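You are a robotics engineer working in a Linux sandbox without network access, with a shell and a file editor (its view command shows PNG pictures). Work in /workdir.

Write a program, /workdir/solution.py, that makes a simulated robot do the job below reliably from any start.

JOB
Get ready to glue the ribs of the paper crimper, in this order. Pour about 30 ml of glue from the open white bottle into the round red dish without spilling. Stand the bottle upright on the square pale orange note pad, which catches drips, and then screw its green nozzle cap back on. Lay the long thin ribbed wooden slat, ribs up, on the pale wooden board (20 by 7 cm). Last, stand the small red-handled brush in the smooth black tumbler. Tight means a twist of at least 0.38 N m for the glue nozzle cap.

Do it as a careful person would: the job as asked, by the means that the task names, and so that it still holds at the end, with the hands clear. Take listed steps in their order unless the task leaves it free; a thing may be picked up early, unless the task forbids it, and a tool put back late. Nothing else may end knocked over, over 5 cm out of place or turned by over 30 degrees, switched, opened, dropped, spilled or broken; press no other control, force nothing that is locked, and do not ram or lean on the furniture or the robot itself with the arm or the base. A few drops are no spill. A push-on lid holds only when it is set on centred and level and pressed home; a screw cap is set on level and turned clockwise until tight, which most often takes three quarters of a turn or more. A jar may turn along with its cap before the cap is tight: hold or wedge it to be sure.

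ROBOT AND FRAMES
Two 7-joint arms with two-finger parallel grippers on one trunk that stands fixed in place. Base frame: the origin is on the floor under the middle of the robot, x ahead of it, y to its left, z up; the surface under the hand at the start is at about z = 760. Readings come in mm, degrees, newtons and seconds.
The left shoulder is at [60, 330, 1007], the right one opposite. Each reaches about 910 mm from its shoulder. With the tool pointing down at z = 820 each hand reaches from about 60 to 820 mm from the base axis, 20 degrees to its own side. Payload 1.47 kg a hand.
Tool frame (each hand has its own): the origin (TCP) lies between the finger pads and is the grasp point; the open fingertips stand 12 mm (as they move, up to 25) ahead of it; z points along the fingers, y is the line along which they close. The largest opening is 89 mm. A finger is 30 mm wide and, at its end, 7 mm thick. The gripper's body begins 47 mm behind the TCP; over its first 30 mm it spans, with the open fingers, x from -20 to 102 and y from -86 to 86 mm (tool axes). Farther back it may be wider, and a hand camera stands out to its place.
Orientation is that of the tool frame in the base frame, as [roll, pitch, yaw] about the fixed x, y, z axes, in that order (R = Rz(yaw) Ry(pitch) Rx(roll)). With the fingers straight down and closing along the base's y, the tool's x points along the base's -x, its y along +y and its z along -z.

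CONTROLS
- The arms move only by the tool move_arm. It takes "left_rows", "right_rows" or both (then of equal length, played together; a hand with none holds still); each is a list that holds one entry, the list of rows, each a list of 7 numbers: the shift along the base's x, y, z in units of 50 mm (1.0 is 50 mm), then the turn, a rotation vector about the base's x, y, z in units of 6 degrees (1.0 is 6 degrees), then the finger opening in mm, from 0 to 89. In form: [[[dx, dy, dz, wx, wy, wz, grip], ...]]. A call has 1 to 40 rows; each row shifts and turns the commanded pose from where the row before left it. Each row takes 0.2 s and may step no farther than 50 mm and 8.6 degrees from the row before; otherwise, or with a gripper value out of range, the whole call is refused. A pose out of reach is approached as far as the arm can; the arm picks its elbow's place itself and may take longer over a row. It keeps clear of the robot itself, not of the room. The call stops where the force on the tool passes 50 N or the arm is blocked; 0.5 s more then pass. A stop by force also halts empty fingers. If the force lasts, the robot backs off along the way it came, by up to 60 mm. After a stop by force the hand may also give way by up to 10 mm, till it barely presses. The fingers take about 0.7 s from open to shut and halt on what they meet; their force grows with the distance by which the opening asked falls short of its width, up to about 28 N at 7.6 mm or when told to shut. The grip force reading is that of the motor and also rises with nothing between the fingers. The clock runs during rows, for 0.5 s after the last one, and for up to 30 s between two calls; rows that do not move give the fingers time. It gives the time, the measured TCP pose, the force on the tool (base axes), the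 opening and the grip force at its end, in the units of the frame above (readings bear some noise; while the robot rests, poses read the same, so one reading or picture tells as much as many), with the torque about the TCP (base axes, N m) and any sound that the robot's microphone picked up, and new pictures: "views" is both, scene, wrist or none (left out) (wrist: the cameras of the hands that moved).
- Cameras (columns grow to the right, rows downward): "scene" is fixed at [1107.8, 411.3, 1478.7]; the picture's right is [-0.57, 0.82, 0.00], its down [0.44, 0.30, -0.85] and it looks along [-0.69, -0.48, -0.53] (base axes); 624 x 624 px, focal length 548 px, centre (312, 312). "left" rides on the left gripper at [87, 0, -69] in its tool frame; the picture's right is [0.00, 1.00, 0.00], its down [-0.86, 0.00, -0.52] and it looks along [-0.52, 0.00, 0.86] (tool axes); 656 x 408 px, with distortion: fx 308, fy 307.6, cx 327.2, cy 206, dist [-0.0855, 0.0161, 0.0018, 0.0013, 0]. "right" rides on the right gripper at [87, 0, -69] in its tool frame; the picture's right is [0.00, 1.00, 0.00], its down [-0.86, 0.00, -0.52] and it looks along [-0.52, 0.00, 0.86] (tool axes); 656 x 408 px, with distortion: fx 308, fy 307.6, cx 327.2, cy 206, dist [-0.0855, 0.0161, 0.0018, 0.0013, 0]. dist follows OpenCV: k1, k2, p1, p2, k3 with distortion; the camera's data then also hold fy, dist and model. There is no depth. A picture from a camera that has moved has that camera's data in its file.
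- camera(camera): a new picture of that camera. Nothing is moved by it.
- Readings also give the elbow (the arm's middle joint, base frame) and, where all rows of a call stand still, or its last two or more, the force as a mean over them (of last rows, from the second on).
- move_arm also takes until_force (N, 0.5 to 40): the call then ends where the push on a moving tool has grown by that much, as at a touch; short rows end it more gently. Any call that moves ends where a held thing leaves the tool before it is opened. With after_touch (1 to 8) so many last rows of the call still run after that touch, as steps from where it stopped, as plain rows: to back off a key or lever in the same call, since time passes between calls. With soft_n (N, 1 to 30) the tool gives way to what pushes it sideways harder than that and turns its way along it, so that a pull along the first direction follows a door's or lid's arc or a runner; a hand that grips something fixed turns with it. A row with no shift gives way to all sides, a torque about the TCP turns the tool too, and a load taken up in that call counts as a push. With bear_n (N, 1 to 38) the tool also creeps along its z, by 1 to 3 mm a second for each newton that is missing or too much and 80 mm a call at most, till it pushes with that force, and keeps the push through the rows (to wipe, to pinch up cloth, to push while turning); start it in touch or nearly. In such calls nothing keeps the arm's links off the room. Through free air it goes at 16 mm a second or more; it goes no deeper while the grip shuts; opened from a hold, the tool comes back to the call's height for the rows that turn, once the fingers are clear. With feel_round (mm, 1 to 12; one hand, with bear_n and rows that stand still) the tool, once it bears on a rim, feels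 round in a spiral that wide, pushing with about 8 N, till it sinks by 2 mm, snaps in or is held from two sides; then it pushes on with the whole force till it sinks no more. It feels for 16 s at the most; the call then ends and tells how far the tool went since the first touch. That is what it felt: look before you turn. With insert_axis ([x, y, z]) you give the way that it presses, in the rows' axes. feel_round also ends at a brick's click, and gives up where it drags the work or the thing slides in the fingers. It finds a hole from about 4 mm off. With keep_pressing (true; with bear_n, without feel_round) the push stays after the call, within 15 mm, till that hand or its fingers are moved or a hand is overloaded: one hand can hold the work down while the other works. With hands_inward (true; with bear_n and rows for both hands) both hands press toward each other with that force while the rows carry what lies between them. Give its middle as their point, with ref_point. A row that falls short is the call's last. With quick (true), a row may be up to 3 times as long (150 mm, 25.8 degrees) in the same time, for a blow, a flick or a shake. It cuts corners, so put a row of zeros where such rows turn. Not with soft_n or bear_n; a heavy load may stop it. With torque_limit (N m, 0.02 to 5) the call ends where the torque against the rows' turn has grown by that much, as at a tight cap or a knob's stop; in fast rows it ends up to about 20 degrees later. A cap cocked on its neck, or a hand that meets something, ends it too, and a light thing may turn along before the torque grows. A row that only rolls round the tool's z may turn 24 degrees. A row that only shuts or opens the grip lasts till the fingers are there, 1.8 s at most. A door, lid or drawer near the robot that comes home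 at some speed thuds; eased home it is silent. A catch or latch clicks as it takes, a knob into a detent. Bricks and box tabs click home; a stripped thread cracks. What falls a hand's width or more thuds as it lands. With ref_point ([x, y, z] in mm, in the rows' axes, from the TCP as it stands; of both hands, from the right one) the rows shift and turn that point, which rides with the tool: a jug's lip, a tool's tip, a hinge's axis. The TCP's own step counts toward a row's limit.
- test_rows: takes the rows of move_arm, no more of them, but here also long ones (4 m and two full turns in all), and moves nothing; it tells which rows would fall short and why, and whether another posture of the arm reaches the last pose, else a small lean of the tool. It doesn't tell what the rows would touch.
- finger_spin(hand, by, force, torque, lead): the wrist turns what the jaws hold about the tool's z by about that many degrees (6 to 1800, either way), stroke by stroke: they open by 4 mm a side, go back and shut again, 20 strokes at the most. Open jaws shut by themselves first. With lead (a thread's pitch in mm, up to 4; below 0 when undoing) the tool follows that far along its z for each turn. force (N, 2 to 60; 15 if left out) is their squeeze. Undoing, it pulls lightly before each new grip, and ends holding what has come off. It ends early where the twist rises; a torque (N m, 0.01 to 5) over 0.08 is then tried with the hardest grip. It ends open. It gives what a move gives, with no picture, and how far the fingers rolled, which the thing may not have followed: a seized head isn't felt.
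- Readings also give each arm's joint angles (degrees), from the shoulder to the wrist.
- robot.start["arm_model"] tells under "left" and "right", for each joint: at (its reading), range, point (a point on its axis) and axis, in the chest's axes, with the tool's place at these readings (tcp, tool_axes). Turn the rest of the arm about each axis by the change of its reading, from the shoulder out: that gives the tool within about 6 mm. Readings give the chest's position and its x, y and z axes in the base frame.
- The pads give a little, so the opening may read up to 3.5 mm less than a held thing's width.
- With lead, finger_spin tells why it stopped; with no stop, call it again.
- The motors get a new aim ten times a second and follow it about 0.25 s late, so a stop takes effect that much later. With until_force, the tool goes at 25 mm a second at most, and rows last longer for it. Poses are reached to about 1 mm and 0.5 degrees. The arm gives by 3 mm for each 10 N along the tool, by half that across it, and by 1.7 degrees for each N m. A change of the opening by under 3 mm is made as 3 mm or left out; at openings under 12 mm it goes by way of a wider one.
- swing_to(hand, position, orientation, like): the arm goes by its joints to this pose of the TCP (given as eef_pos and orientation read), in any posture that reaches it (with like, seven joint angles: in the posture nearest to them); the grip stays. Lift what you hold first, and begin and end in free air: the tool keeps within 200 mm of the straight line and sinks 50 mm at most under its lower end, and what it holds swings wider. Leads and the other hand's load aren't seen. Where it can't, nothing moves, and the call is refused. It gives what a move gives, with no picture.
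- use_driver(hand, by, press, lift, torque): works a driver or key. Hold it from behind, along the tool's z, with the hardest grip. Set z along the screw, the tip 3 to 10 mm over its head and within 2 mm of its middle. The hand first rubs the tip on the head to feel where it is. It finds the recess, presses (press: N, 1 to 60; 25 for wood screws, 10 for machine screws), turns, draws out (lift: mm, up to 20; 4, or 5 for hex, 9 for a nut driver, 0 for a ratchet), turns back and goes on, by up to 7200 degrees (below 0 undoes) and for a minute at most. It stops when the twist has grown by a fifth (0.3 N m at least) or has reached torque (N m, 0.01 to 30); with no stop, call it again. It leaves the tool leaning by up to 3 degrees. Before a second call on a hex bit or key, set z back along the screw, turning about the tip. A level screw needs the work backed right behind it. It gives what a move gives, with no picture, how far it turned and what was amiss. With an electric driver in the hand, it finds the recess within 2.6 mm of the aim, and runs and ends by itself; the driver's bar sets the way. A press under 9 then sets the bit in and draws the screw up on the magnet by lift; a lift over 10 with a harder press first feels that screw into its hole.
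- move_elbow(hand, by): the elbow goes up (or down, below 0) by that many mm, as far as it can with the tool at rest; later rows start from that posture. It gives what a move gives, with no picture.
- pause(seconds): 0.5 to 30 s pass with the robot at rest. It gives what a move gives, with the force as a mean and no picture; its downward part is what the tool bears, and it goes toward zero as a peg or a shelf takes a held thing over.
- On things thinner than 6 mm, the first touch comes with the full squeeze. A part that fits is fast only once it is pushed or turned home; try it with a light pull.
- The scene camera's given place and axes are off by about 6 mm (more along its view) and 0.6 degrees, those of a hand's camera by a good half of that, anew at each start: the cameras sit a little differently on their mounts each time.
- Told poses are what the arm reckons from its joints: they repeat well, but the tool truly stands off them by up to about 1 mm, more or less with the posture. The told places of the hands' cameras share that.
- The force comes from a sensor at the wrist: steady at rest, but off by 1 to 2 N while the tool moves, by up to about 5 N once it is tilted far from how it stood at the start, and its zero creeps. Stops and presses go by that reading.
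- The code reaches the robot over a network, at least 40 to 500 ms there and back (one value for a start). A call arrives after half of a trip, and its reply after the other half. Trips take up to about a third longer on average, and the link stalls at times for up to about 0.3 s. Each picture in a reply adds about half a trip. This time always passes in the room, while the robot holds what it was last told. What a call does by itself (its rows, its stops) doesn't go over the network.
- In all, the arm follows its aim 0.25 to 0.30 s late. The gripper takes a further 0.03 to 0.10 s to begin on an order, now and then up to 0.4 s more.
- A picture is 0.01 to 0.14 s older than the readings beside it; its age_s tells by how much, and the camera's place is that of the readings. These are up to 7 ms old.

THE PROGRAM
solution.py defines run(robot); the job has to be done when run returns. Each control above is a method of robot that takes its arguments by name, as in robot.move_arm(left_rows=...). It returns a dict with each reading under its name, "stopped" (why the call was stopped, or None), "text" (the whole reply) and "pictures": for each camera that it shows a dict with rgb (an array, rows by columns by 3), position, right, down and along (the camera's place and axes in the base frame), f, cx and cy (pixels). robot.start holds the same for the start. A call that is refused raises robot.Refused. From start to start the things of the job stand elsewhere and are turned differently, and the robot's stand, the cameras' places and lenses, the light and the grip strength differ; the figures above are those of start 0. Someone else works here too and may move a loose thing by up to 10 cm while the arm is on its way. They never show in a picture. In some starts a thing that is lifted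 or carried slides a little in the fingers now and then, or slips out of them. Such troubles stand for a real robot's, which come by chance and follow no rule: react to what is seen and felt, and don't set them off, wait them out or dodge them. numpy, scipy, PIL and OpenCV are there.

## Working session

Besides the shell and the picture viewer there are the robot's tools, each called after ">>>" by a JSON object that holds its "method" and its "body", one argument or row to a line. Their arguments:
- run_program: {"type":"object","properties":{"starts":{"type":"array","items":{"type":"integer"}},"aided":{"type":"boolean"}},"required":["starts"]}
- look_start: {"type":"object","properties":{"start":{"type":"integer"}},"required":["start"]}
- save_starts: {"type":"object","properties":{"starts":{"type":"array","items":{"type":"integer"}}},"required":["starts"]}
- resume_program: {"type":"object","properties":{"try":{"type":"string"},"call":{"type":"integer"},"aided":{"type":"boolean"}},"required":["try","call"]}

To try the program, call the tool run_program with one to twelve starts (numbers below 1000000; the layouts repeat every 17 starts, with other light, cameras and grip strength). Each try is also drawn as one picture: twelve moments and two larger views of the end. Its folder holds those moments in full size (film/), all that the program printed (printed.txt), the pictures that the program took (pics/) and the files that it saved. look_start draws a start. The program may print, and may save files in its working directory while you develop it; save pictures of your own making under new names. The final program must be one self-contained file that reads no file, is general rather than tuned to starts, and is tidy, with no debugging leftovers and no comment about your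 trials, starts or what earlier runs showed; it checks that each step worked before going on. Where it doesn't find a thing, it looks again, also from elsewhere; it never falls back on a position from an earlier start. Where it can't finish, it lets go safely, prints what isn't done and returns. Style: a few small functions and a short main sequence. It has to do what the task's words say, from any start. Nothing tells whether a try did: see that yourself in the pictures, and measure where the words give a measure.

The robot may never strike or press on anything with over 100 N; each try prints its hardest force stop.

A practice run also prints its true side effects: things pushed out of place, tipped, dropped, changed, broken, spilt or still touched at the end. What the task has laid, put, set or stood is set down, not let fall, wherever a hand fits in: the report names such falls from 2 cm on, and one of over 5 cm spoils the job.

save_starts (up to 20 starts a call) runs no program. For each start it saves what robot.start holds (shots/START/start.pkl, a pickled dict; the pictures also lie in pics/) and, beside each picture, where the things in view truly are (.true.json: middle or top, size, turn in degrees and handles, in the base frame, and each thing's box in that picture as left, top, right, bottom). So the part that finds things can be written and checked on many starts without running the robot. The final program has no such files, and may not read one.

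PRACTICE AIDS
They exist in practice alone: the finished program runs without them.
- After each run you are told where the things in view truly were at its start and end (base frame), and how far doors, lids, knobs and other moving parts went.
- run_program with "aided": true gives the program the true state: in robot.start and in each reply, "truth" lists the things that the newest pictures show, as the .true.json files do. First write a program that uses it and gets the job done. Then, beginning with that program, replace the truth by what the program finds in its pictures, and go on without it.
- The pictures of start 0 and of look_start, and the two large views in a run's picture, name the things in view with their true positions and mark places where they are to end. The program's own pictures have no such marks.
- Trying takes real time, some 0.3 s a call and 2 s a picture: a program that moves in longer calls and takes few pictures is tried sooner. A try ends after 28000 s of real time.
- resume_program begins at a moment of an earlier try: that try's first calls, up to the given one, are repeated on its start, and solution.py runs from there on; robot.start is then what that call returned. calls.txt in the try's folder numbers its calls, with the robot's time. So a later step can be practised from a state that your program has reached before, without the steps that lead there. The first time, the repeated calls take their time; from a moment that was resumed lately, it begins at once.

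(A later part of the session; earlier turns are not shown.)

View /workdir/my/sc0.png

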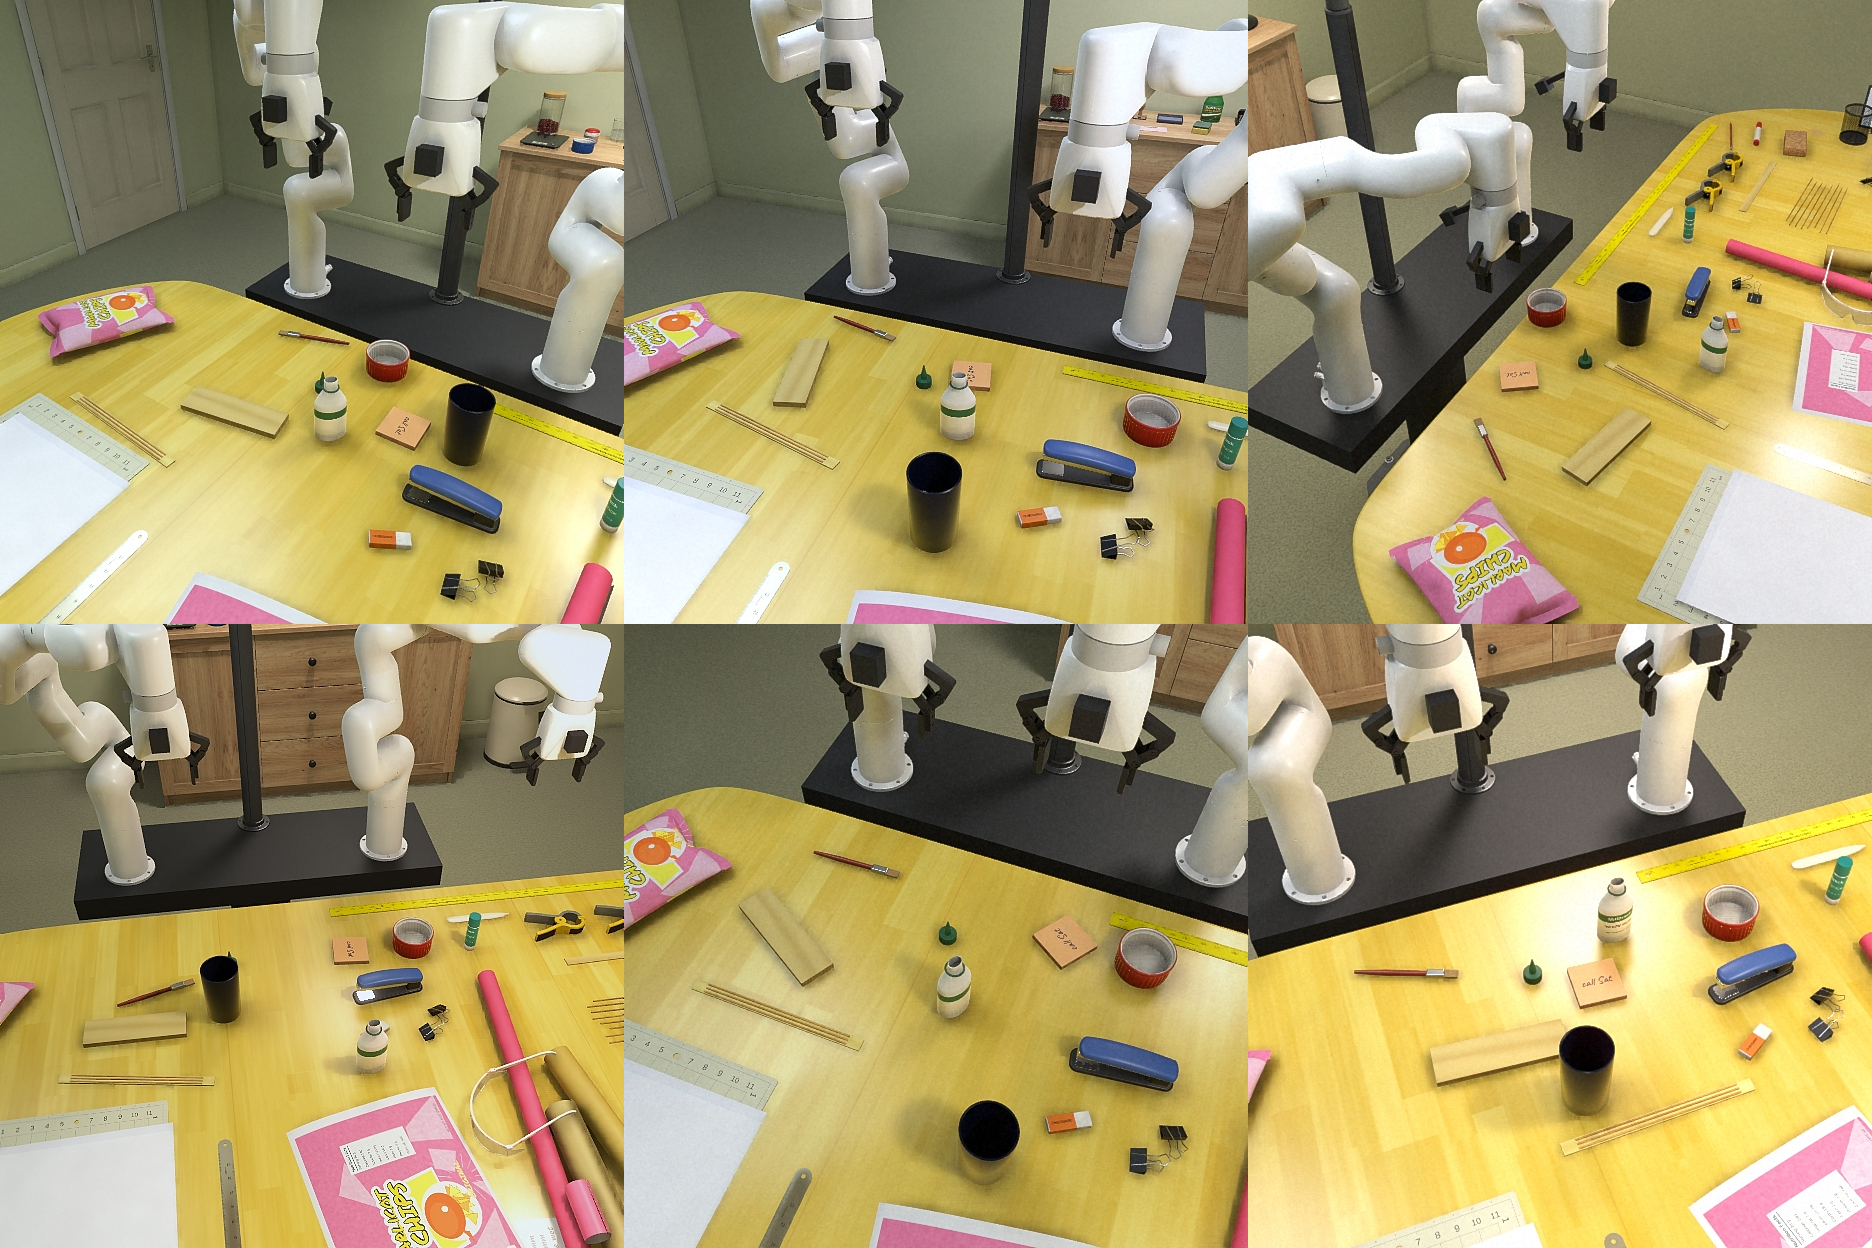

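View /workdir/my/sc1.png

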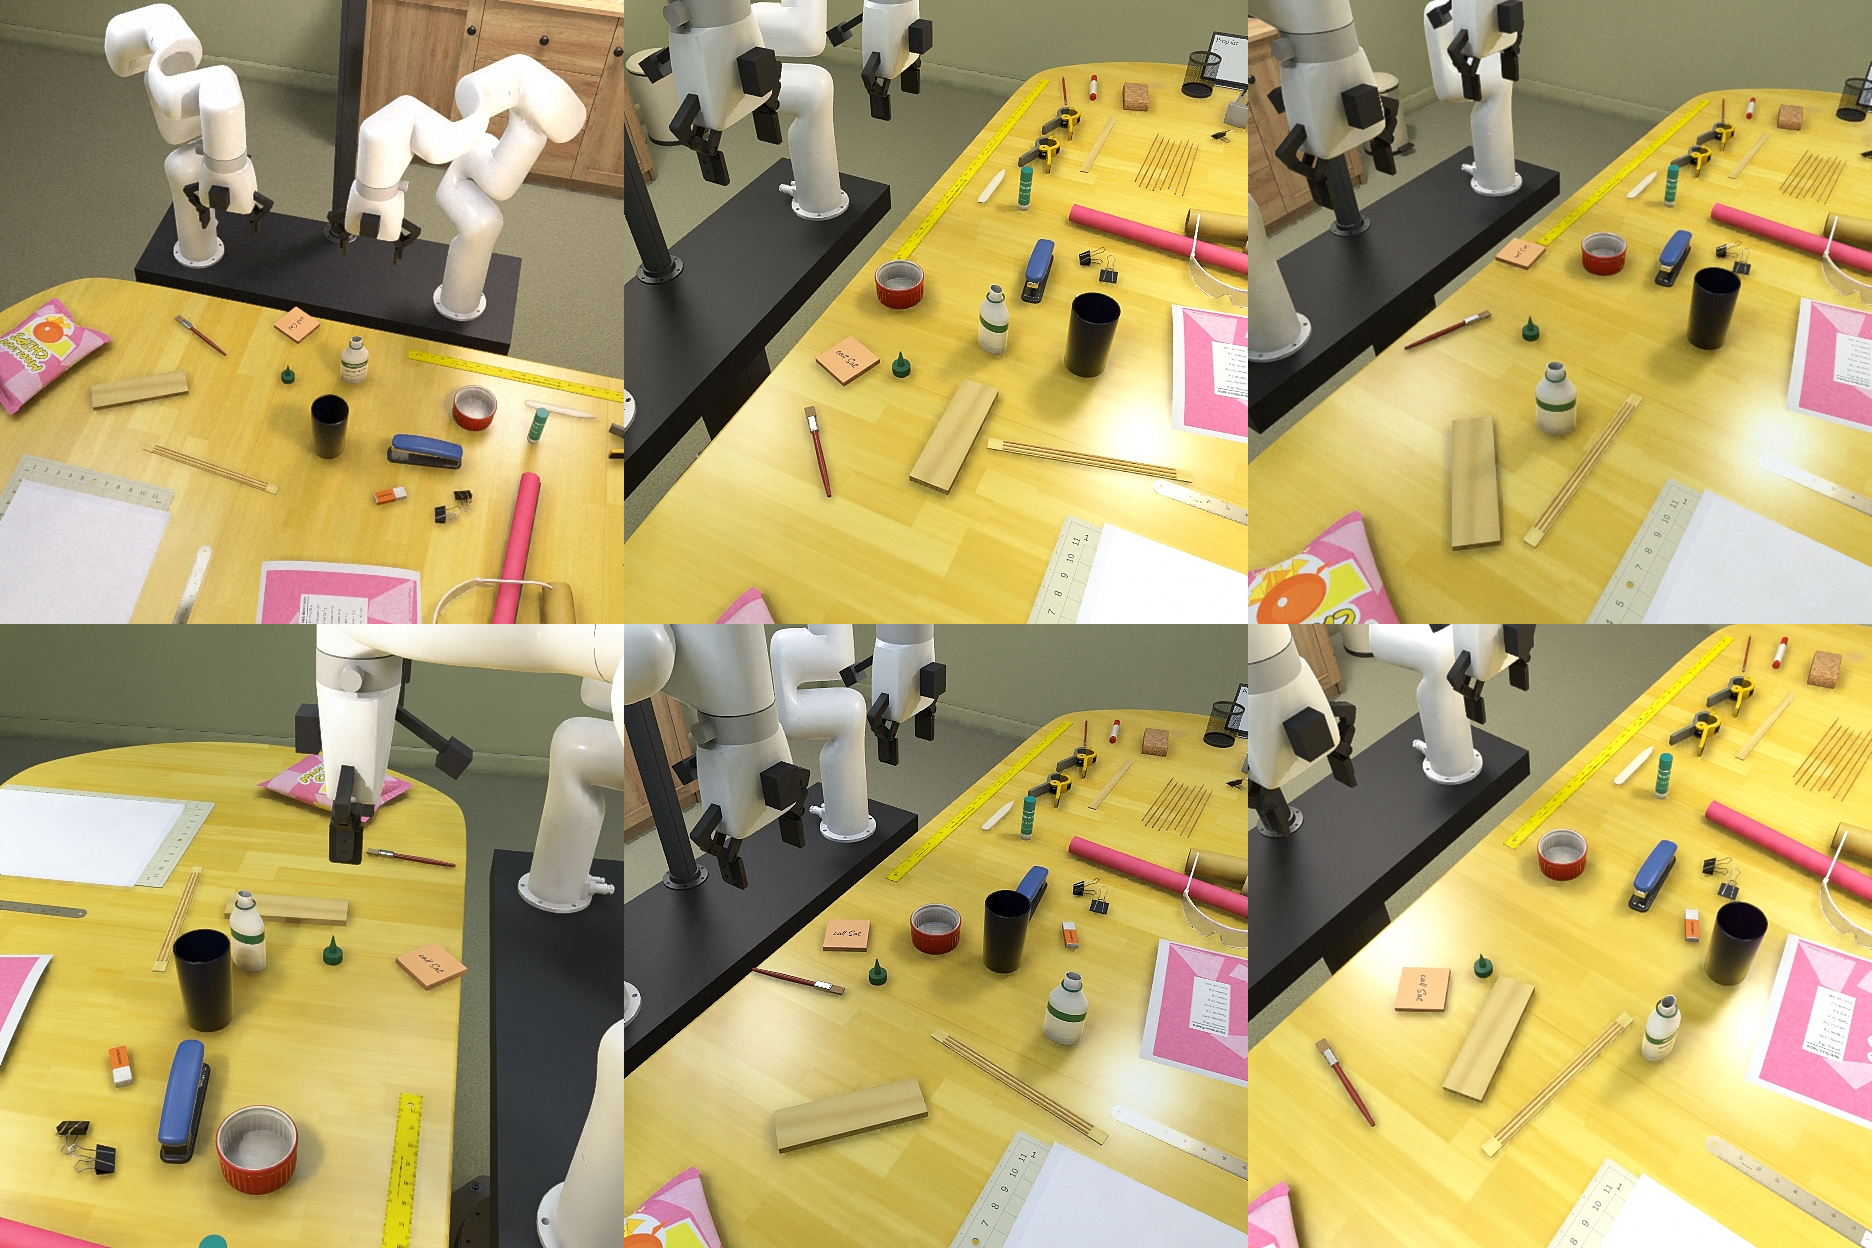

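View /workdir/my/sc2.png

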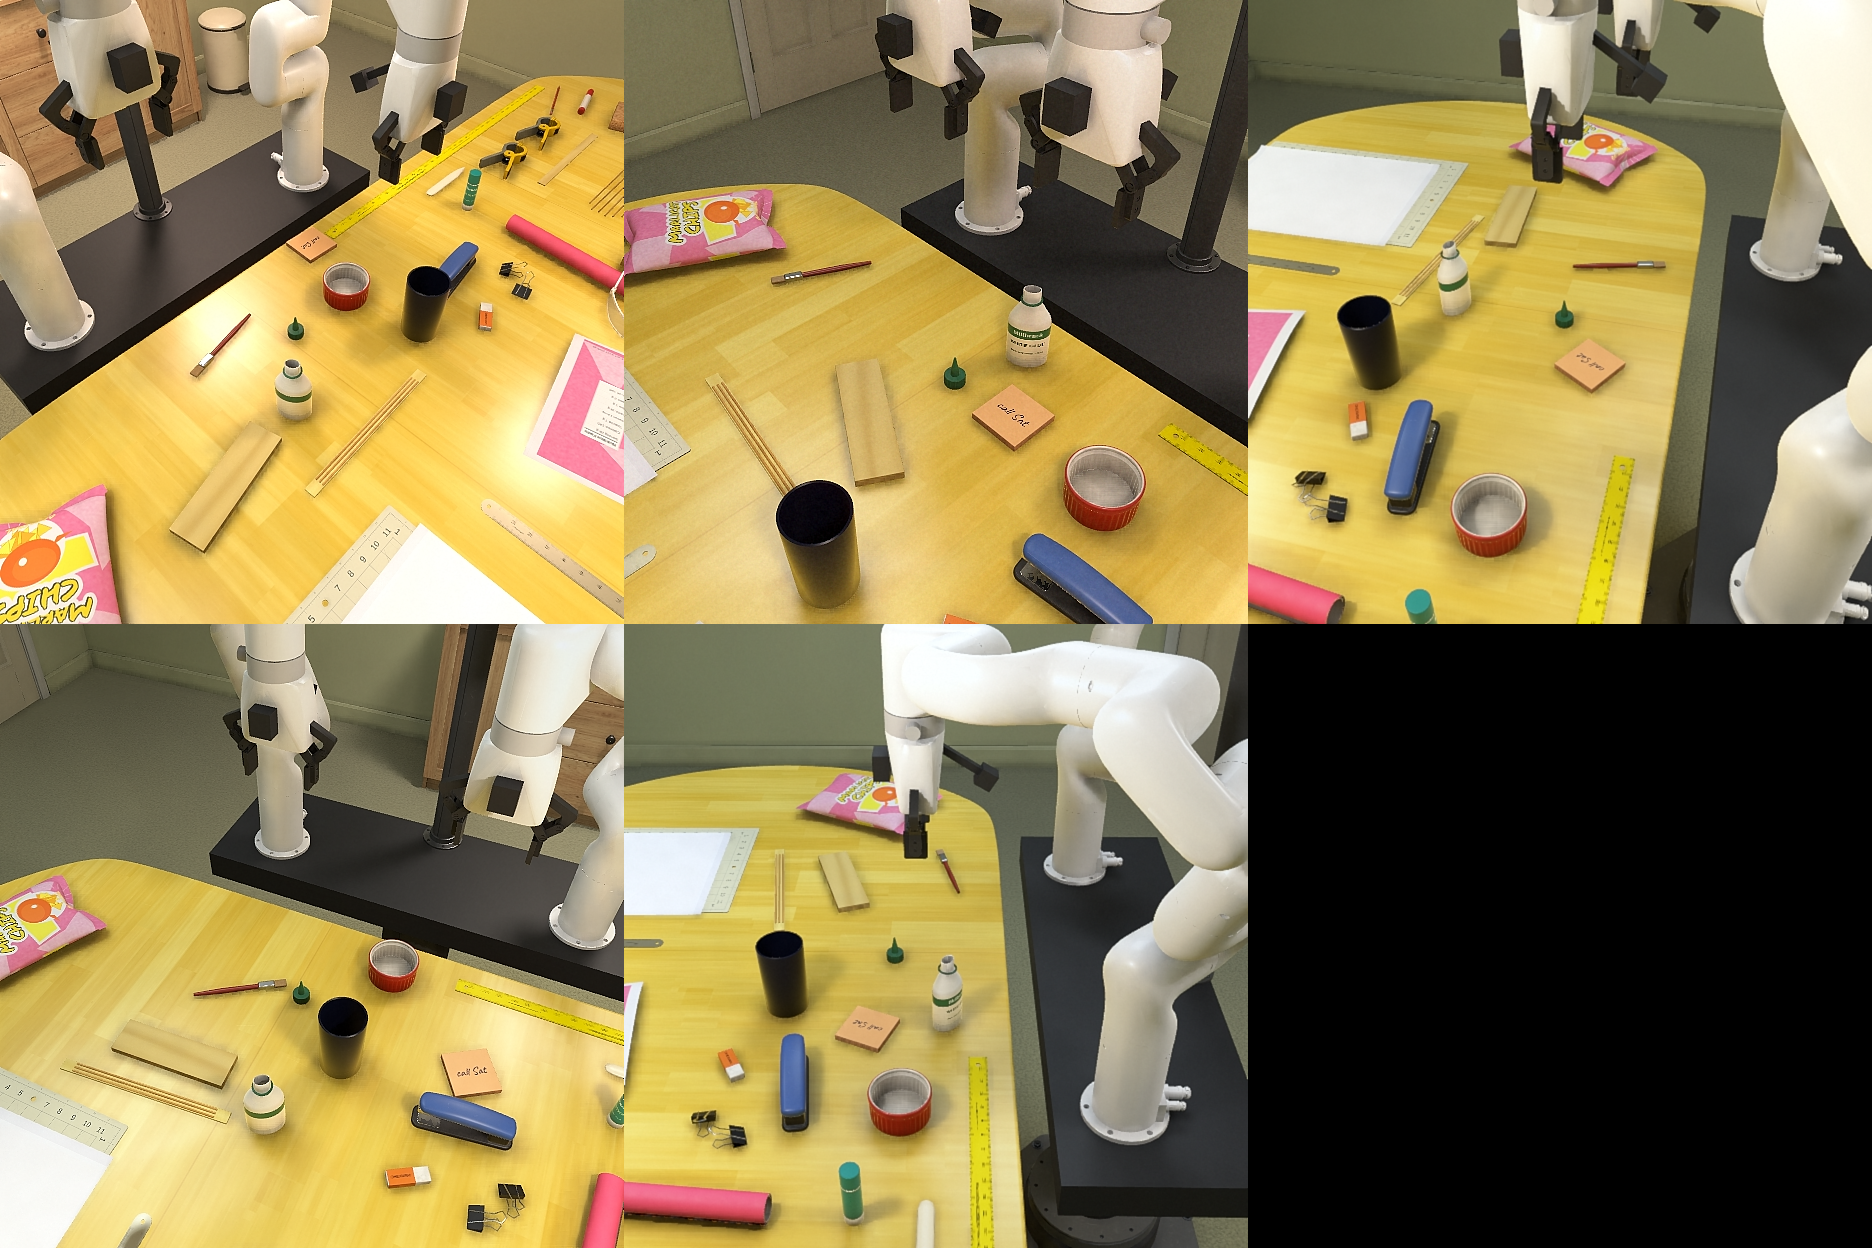

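```bash
cd /workdir; python3 -c "
import cv2,numpy as np
for k,ss in enumerate([range(0,6),range(6,12),range(12,17)]):
    ims=[np.vstack([cv2.imread(f'shots/{s}/pics/000_{c}.png') for c in ['right','left']]) for s in ss]
    print([i.shape for i in ims])
    while len(ims)<6: ims.append(ims[0]*0)
    cv2.imwrite(f'my/wr{k}.png',np.vstack([np.hstack(ims[:3]),np.hstack(ims[3:])]))
"; for s in 1 2 3 4; do cat shots/$s/pics/000_left.json; echo; cat shots/$s/pics/000_scene.json; echo; done
```

```text
[(816, 656, 3), (816, 656, 3), (816, 656, 3), (816, 656, 3), (816, 656, 3), (816, 656, 3)]
[(816, 656, 3), (816, 656, 3), (816, 656, 3), (816, 656, 3), (816, 656, 3), (816, 656, 3)]
[(816, 656, 3), (816, 656, 3), (816, 656, 3), (816, 656, 3), (816, 656, 3)]
{"position": [329.2, 201.3, 1173.6], "right": [0.0013, 1.0, 0.0015], "down": [0.8558, -0.0019, 0.5173], "along": [0.5173, 0.0006, -0.8558], "f": 308.0, "cx": 327.2, "cy": 206.0, "fy": 307.6, "dist": [-0.0855, 0.0161, 0.0018, 0.0013, 0], "model": "radial", "age_s": 0.105}
{"position": [1219.9, 274.4, 1473.1], "right": [-0.347, 0.9378, 0.0], "down": [0.5004, 0.1852, -0.8458], "along": [-0.7932, -0.2935, -0.5335], "f": 586.6, "cx": 312.0, "cy": 312.0, "age_s": 0.095}
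{"position": [287.6, 118.3, 1268.4], "right": [-0.0027, 1.0, -0.0005], "down": [0.8547, 0.0025, 0.5191], "along": [0.5191, 0.001, -0.8547], "f": 308.0, "cx": 327.2, "cy": 206.0, "fy": 307.6, "dist": [-0.0855, 0.0161, 0.0018, 0.0013, 0], "model": "radial", "age_s": 0.022}
{"position": [1055.9, -1245.0, 1984.1], "right": [0.8848, 0.466, 0.0], "down": [0.2934, -0.557, -0.7769], "along": [-0.3621, 0.6874, -0.6296], "f": 857.2, "cx": 312.0, "cy": 312.0, "age_s": 0.088}
{"position": [271.7, 595.4, 1178.9], "right": [-0.003, 1.0, -0.0008], "down": [0.8558, 0.003, 0.5173], "along": [0.5173, 0.0008, -0.8558], "f": 308.0, "cx": 327.2, "cy": 206.0, "fy": 307.6, "dist": [-0.0855, 0.0161, 0.0018, 0.0013, 0], "model": "radial", "age_s": 0.046}
{"position": [1575.0, -86.2, 1896.6], "right": [0.1342, 0.9909, 0.0], "down": [0.6833, -0.0926, -0.7243], "along": [-0.7177, 0.0972, -0.6895], "f": 724.1, "cx": 312.0, "cy": 312.0, "age_s": 0.096}
{"position": [292.4, 102.4, 1219.0], "right": [-0.002, 1.0, 0.0018], "down": [0.8559, 0.0008, 0.5172], "along": [0.5172, 0.0026, -0.8559], "f": 308.0, "cx": 327.2, "cy": 206.0, "fy": 307.6, "dist": [-0.0855, 0.0161, 0.0018, 0.0013, 0], "model": "radial", "age_s": 0.109}
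{"position": [992.6, 169.3, 1678.9], "right": [-0.3694, 0.9293, 0.0], "down": [0.7613, 0.3026, -0.5735], "along": [-0.533, -0.2118, -0.8192], "f": 667.1, "cx": 312.0, "cy": 312.0, "age_s": 0.092}
```

View /workdir/my/wr0.png

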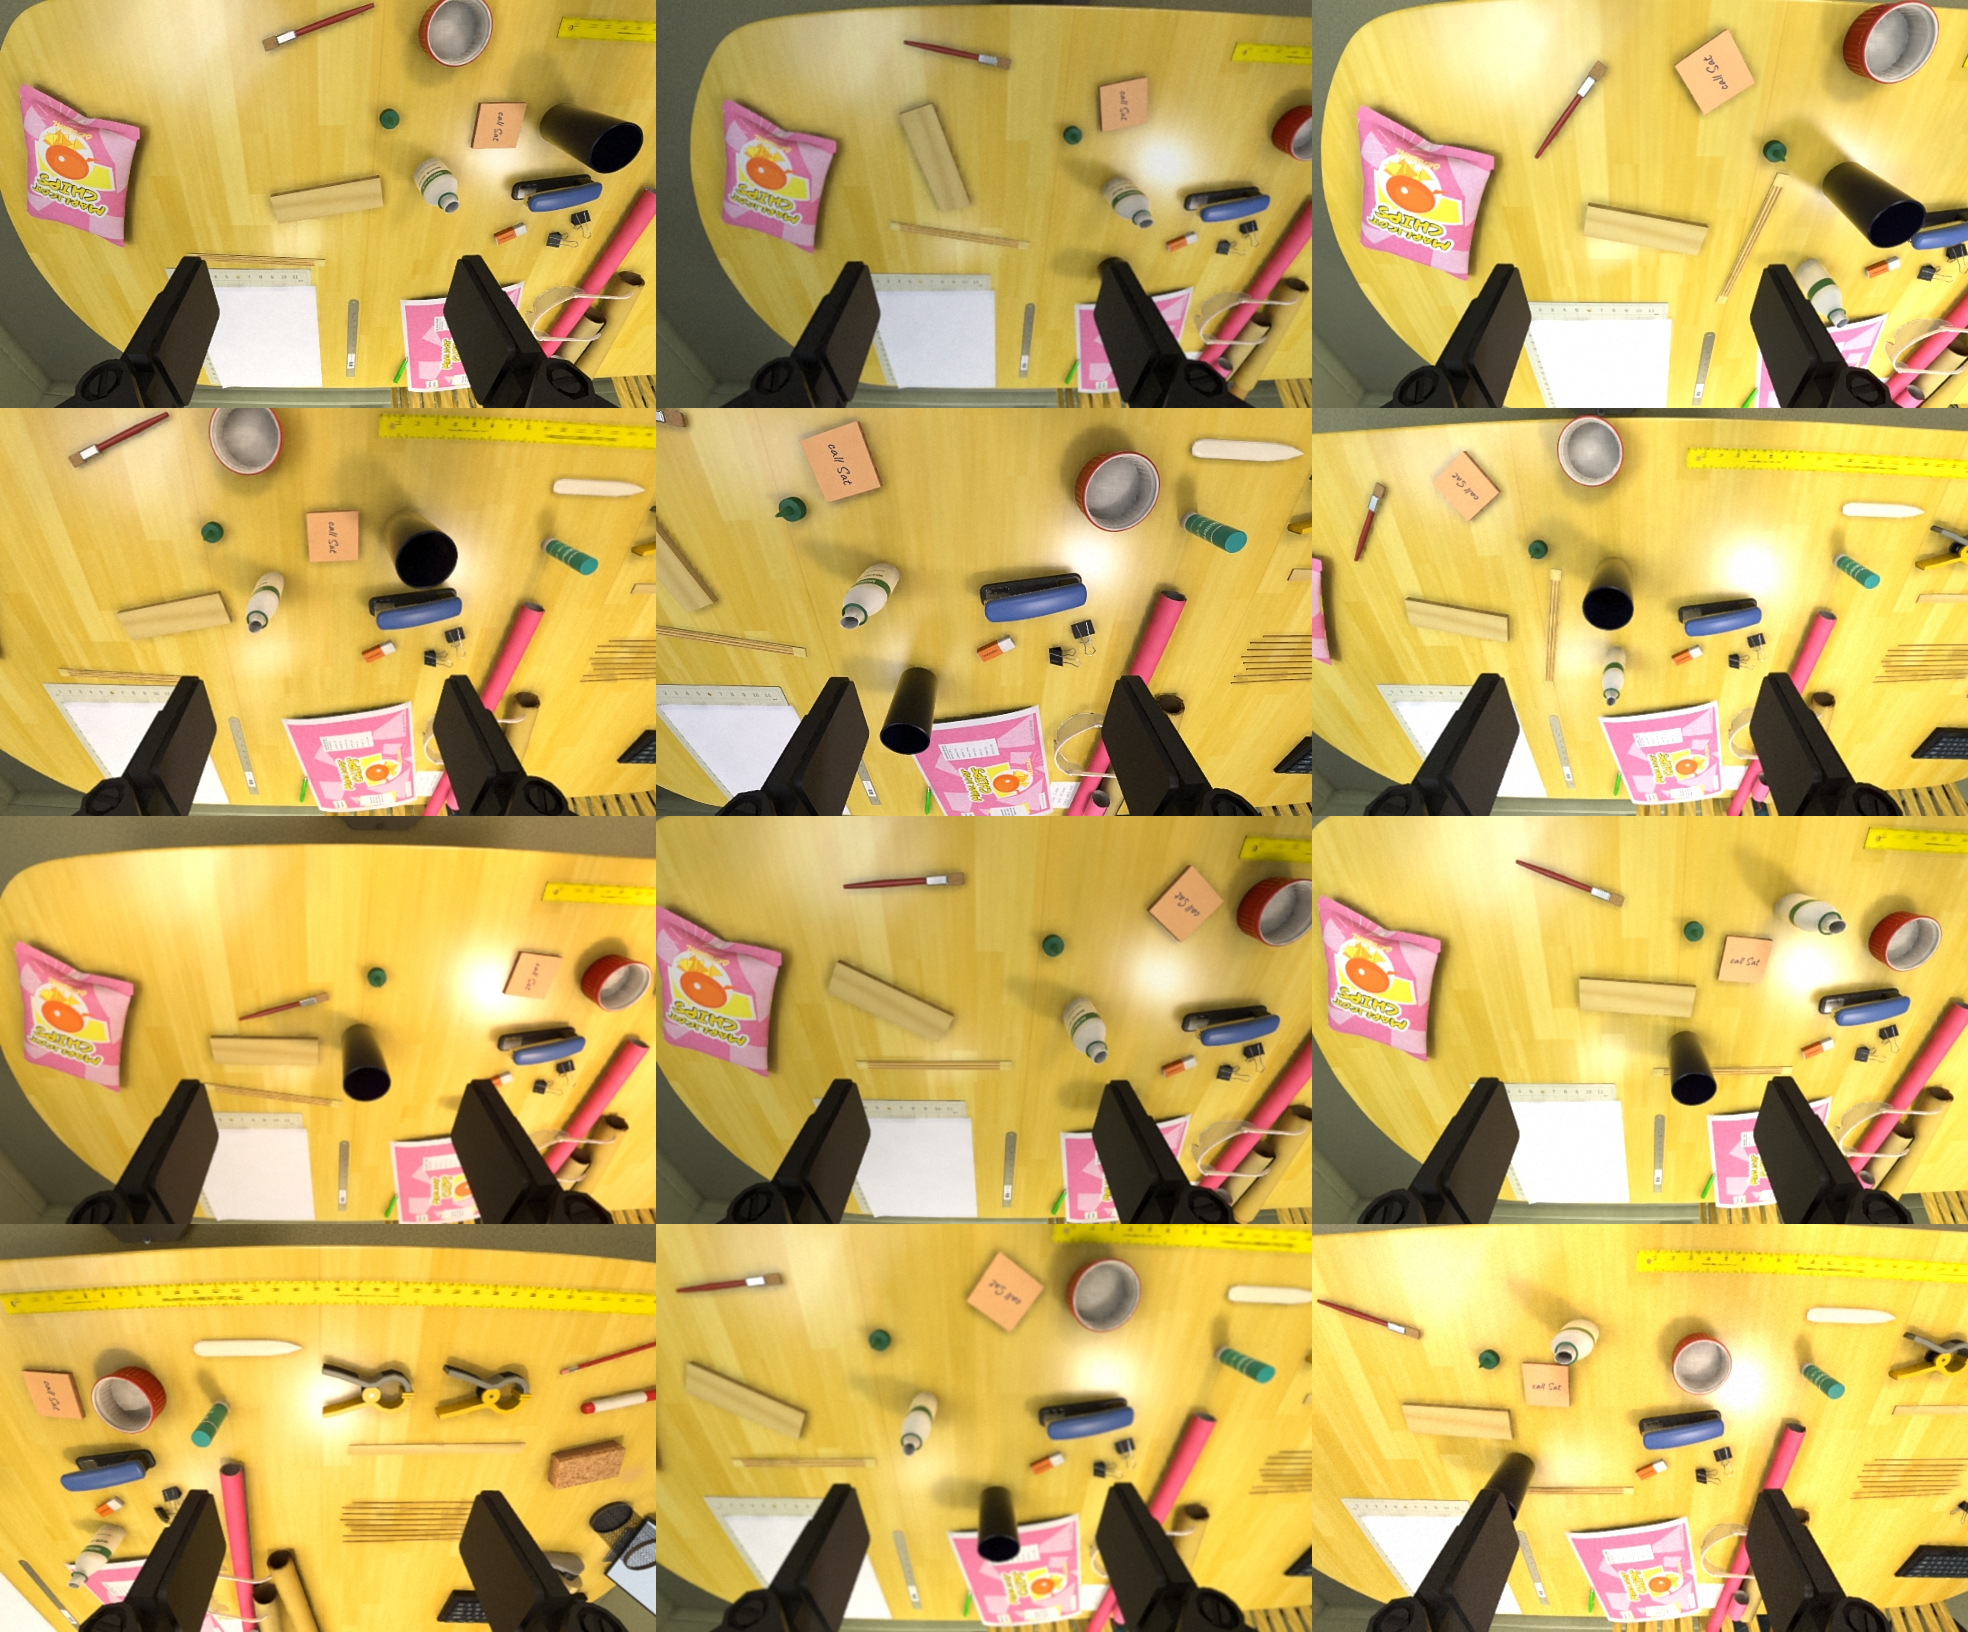

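```bash
cd /workdir; mkdir -p dev; cat > dev/base.py <<'EOF'
import numpy as np, cv2, time, pickle
from scipy.spatial.transform import Rotation as Rot
UP=np.array([0,0,1.])
def toolR(heading,pitch,flip=False,roll=0):
    """z along heading, pitched down by pitch (90 = straight down); camera (tool +x) above / ahead unless flip"""
    h=np.array([np.cos(np.radians(heading)),np.sin(np.radians(heading)),0])
    p=np.radians(pitch)
    z=np.cos(p)*h-np.sin(p)*UP
    x=np.sin(p)*h+np.cos(p)*UP
    if flip: x=-x
    R=np.column_stack([x,np.cross(z,x),z])
    return R@Rot.from_euler('z',roll,degrees=True).as_matrix()
class Bot:
    def __init__(s,robot):
        s.r=robot; s.last=dict(robot.start); s.grip={h:robot.start[h+'_width'] if robot.start[h+'_width']<88 else 89 for h in('left','right')}
        s.truth={}
        s.note(robot.start)
    def note(s,rep):
        s.last.update(rep)
        t=rep.get('truth')
        if t:
            for x in (t['things'] if isinstance(t,dict) else t): s.truth[x['name']]=x
        return rep
    def pose(s,h):
        return np.array(s.last[h+'_eef_pos'],float),Rot.from_euler('xyz',s.last[h+'_orientation'],degrees=True).as_matrix()
    def rows(s,h,p1,R1,step=45,turn=8):
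        p0,R0=s.pose(h)
        d=np.asarray(p1,float)-p0; w=Rot.from_matrix(R1@R0.T).as_rotvec(degrees=True)
        n=max(1,int(np.ceil(max(np.linalg.norm(d)/step,np.linalg.norm(w)/turn))))
        return [list(d/n/50)+list(w/n/6)+[s.grip[h]]]*n
    def go(s,h,p1,R1=None,step=45,turn=8,**k):
        if R1 is None: R1=s.pose(h)[1]
        rows=s.rows(h,p1,R1,step,turn)
        for i in range(0,len(rows),40):
            rep=s.note(s.r.move_arm(**{h+'_rows':[[list(map(float,r)) for r in rows[i:i+40]]]},**k))
            if rep['stopped']: print('STOP',rep['stopped']); break
        return rep
    def jaw(s,h,g,**k):
        s.grip[h]=g
        return s.note(s.r.move_arm(**{h+'_rows':[[[0,0,0,0,0,0,g]]]},**k))
    def swing(s,h,p,R,like=None):
        k={} if like is None else {'like':[float(a) for a in like]}
        return s.note(s.r.swing_to(hand=h,position=[float(a) for a in p],orientation=[float(a) for a in Rot.from_matrix(R).as_euler('xyz',degrees=True)],**k))
    def pic(s,c):
        return s.note(s.r.camera(camera=c))['pictures'][c]
    def aim(s,h,target,dist,R,**k):
        """put the camera at dist from target, looking at it (a little above the image centre)"""
        cam=R@np.array([87,0,-69.]); d=R@np.array([-0.35,0,0.937])
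        return s.go(h,np.asarray(target)-d*dist-cam,R,**k)
EOF
cat > dev/e1.py <<'EOF'
def run(robot):
    b=Bot(robot)
    print(robot.start.keys()); print(robot.start.get('truth'))
    T=b.truth
    R=toolR(0,90,flip=True)
    t0=time.time()
    r=b.go('left',[350,400,1150],R); print(r['text']); print(r.keys(), time.time()-t0)
    r=b.note(robot.pause(seconds=2)); print(r['text']); print({k:v for k,v in r.items() if k!='text'})
    for n,d in [('white glue bottle',230),('glue dish',260),('glue nozzle cap',230),('glue brush',200),('scrap board',200),('three-rib crimper slat',220)]:
        c=np.array(T[n]['centre'])
        if n=='white glue bottle': c[2]=886; d=150
        p,_=b.pose('right'); b.go('right',[p[0],p[1],max(p[2],980)],R)
        r=b.aim('right',c,d,R); print(n,r['right_eef_pos'],r['right_joint angles'],r['stopped'])
        t0=time.time(); r=robot.camera(camera='right'); print(time.time()-t0, r['text'], r.keys())
    b.go('right',[450,-250,1050],R)
    rows=[[0,0,0,0,0,0,89],[20,0,0,0,0,0,89]]
    r=robot.test_rows(right_rows=[rows]); print(r)
    # side views of the bottle and the cap
    R2=toolR(49,25)
    c=np.array(T['white glue bottle']['centre'])
    p=c-R2[:,2]*150+UP*0
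    r=robot.test_rows(right_rows=[b.rows('right',p+UP*100,R2)]); print(r['text'])
    r=b.swing('right',p+UP*100,R2); print(r['text'])
    r=b.go('right',p,R2,views='both'); print(r['text'])
    R2=toolR(49,10)
    r=b.go('right',c-R2[:,2]*110+UP*40,R2,views='both'); print(r['text'])
EOF
cat dev/base.py dev/e1.py > solution.py
```

```text
(no output)
```

>>> {"method": "run_program", "body": {
  "starts": [0],
  "aided": true
}}

```text
start 0: the program ran to its end; ended at 38 s after 26 calls; force stops 0; side effects: none; picture: runs/002_start0/film.png
truly, at the start (base frame, mm): white glue bottle middle [504.0, 28.0, 823.0], turned -41.0 degrees; glue dish middle [281.0, 25.0, 783.0], turned 44.0 degrees; sticky notes middle [420.0, 133.0, 765.0], turned 2.0 degrees; three-rib crimper slat middle [708.0, -301.0, 762.0], turned 87.0 degrees; scrap board middle [561.0, -150.0, 766.0], turned 101.0 degrees; glue brush middle [276.0, -163.0, 765.0], turned -72.0 degrees; black tumbler middle [413.0, 241.0, 823.0], turned 23.0 degrees; stapler arm middle [535.0, 272.0, 801.0], turned to -0.0 degrees (shut 0.0, open 9.0); glue nozzle cap middle [410.0, -50.0, 783.0], turned 90.0 degrees; stapler middle [535.0, 270.0, 776.0], turned 98.0 degrees
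truly, at the end (base frame, mm): white glue bottle middle [504.0, 28.0, 823.0], turned -41.0 degrees; glue dish middle [281.0, 25.0, 783.0], turned 44.0 degrees; sticky notes middle [420.0, 133.0, 765.0], turned 2.0 degrees; three-rib crimper slat middle [708.0, -301.0, 762.0], turned 87.0 degrees; scrap board middle [561.0, -150.0, 766.0], turned 101.0 degrees; glue brush middle [276.0, -163.0, 765.0], turned -72.0 degrees; black tumbler middle [413.0, 241.0, 823.0], turned 23.0 degrees; glue nozzle cap middle [410.0, -50.0, 783.0], turned 90.0 degrees; glue stick cap middle [430.0, 480.0, 842.0], turned 90.0 degrees; stapler arm middle [535.0, 272.0, 801.0], turned to -0.0 degrees (shut 0.0, open 9.0); eraser middle [640.0, 220.0, 766.0], turned 120.0 degrees; glue stick middle [430.0, 480.0, 804.0], turned 90.0 degrees; stapler middle [535.0, 270.0, 776.0], turned 98.0 degrees; bone folder middle [340.0, 530.0, 763.0], turned 90.0 degrees
truly, parts that move: stapler arm turns from 0 (shut) to 9 (open) degrees: -0 at the start, -0 to -0 on the way, -0 at the end; binder clip handle turns from 0 (shut) to 42 (open) degrees: -0 at the start, -0 to -0 on the way, -0 at the end; binder clip handle turns from 0 (shut) to 42 (open) degrees: -0 at the start, -0 to -0 on the way, -0 at the end
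32.0], 'yaw': 98.0, 'tilt': 0, 'foot_top_z': [760.0, 792.0]}, {'name': 'finished prop bag', 'centre': [500.0, -600.0, 783.0], 'corners': [[335.0, -628.0, 779.0], [584.0, -744.0, 778.0], [664.0, -572.0, 777.0], [416.0, -456.0, 777.0]], 'top_z': 812.0}], 'pictures': {}}
every row is in reach
time: 35.8
left_eef_pos: [350.4, 399.0, 1150.2]
left_orientation: [-180.0, 0.0, -179.9]
left_contact_force: [0.2, 0.1, 0.2]
left_torque: [-0.02, 0.02, 0.0]
left_width: 88.7
left_grip_force: 0.1
left_joint angles: [45.9, -43.4, -33.3, 114.2, -22.8, 103.1, -164.9]
left_elbow: [-37.0, 472.0, 1250.1]
right_eef_pos: [414.7, -75.2, 985.8]
right_orientation: [179.6, -65.0, 49.6]
right_contact_force: [0.9, -0.2, -0.3]
right_torque: [0.05, 0.04, 0.11]
right_width: 88.7
right_grip_force: 0.0
right_joint angles: [1.0, -33.7, 33.3, 158.4, 125.8, 31.0, -121.3]
right_elbow: [-66.2, -303.0, 1275.0]
chest position: [0.0, -0.0, 1007.2]
chest axes: [[1.0, 0.0, 0.0], [0.0, 1.0, 0.0], [0.0, 0.0, 1.0]]
time: 37.0
left_eef_pos: [350.4, 399.0, 1150.2]
left_orientation: [-180.0, 0.0, -179.9]
left_contact_force: [0.4, 0.3, 0.2]
left_torque: [-0.04, 0.05, 0.01]
left_width: 88.7
left_grip_force: 0.2
left_joint angles: [45.9, -43.4, -33.2, 114.3, -22.8, 103.0, -164.9]
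left_elbow: [-37.0, 472.0, 1250.1]
right_eef_pos: [414.7, -73.9, 887.4]
right_orientation: [179.5, -65.2, 49.2]
right_contact_force: [0.7, 0.0, -0.3]
right_torque: [0.02, 0.03, 0.07]
right_width: 88.7
right_grip_force: 0.0
right_joint angles: [-12.2, -15.8, 44.9, 160.0, 148.3, 40.6, -151.9]
right_elbow: [25.1, -284.0, 1299.0]
right joints allow a turn about the tool's z of: [340.0, -40.0]
chest position: [0.0, -0.0, 1007.2]
chest axes: [[1.0, 0.0, 0.0], [0.0, 1.0, 0.0], [0.0, 0.0, 1.0]]
time: 38.1
left_eef_pos: [350.4, 399.0, 1150.1]
left_orientation: [-180.0, 0.0, -179.9]
left_contact_force: [0.3, 0.7, 0.2]
left_torque: [-0.09, 0.04, 0.0]
left_width: 88.7
left_grip_force: 0.1
left_joint angles: [45.9, -43.4, -33.2, 114.3, -22.8, 103.0, -164.9]
left_elbow: [-37.0, 472.0, 1250.1]
right_eef_pos: [432.9, -53.3, 882.4]
right_orientation: [-178.8, -79.8, 48.0]
right_contact_force: [0.9, -0.3, -0.6]
right_torque: [0.07, -0.03, 0.12]
right_width: 88.7
right_grip_force: 0.1
right_joint angles: [-17.9, 1.3, 44.6, 160.2, 155.1, 62.2, -172.7]
right_elbow: [113.0, -308.1, 1299.0]
right joints allow a turn about the tool's z of: [360.0, 0.0]
chest position: [0.0, -0.0, 1007.2]
chest axes: [[1.0, 0.0, -0.0001], [0.0, 1.0, 0.0], [0.0001, 0.0, 1.0]]
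```

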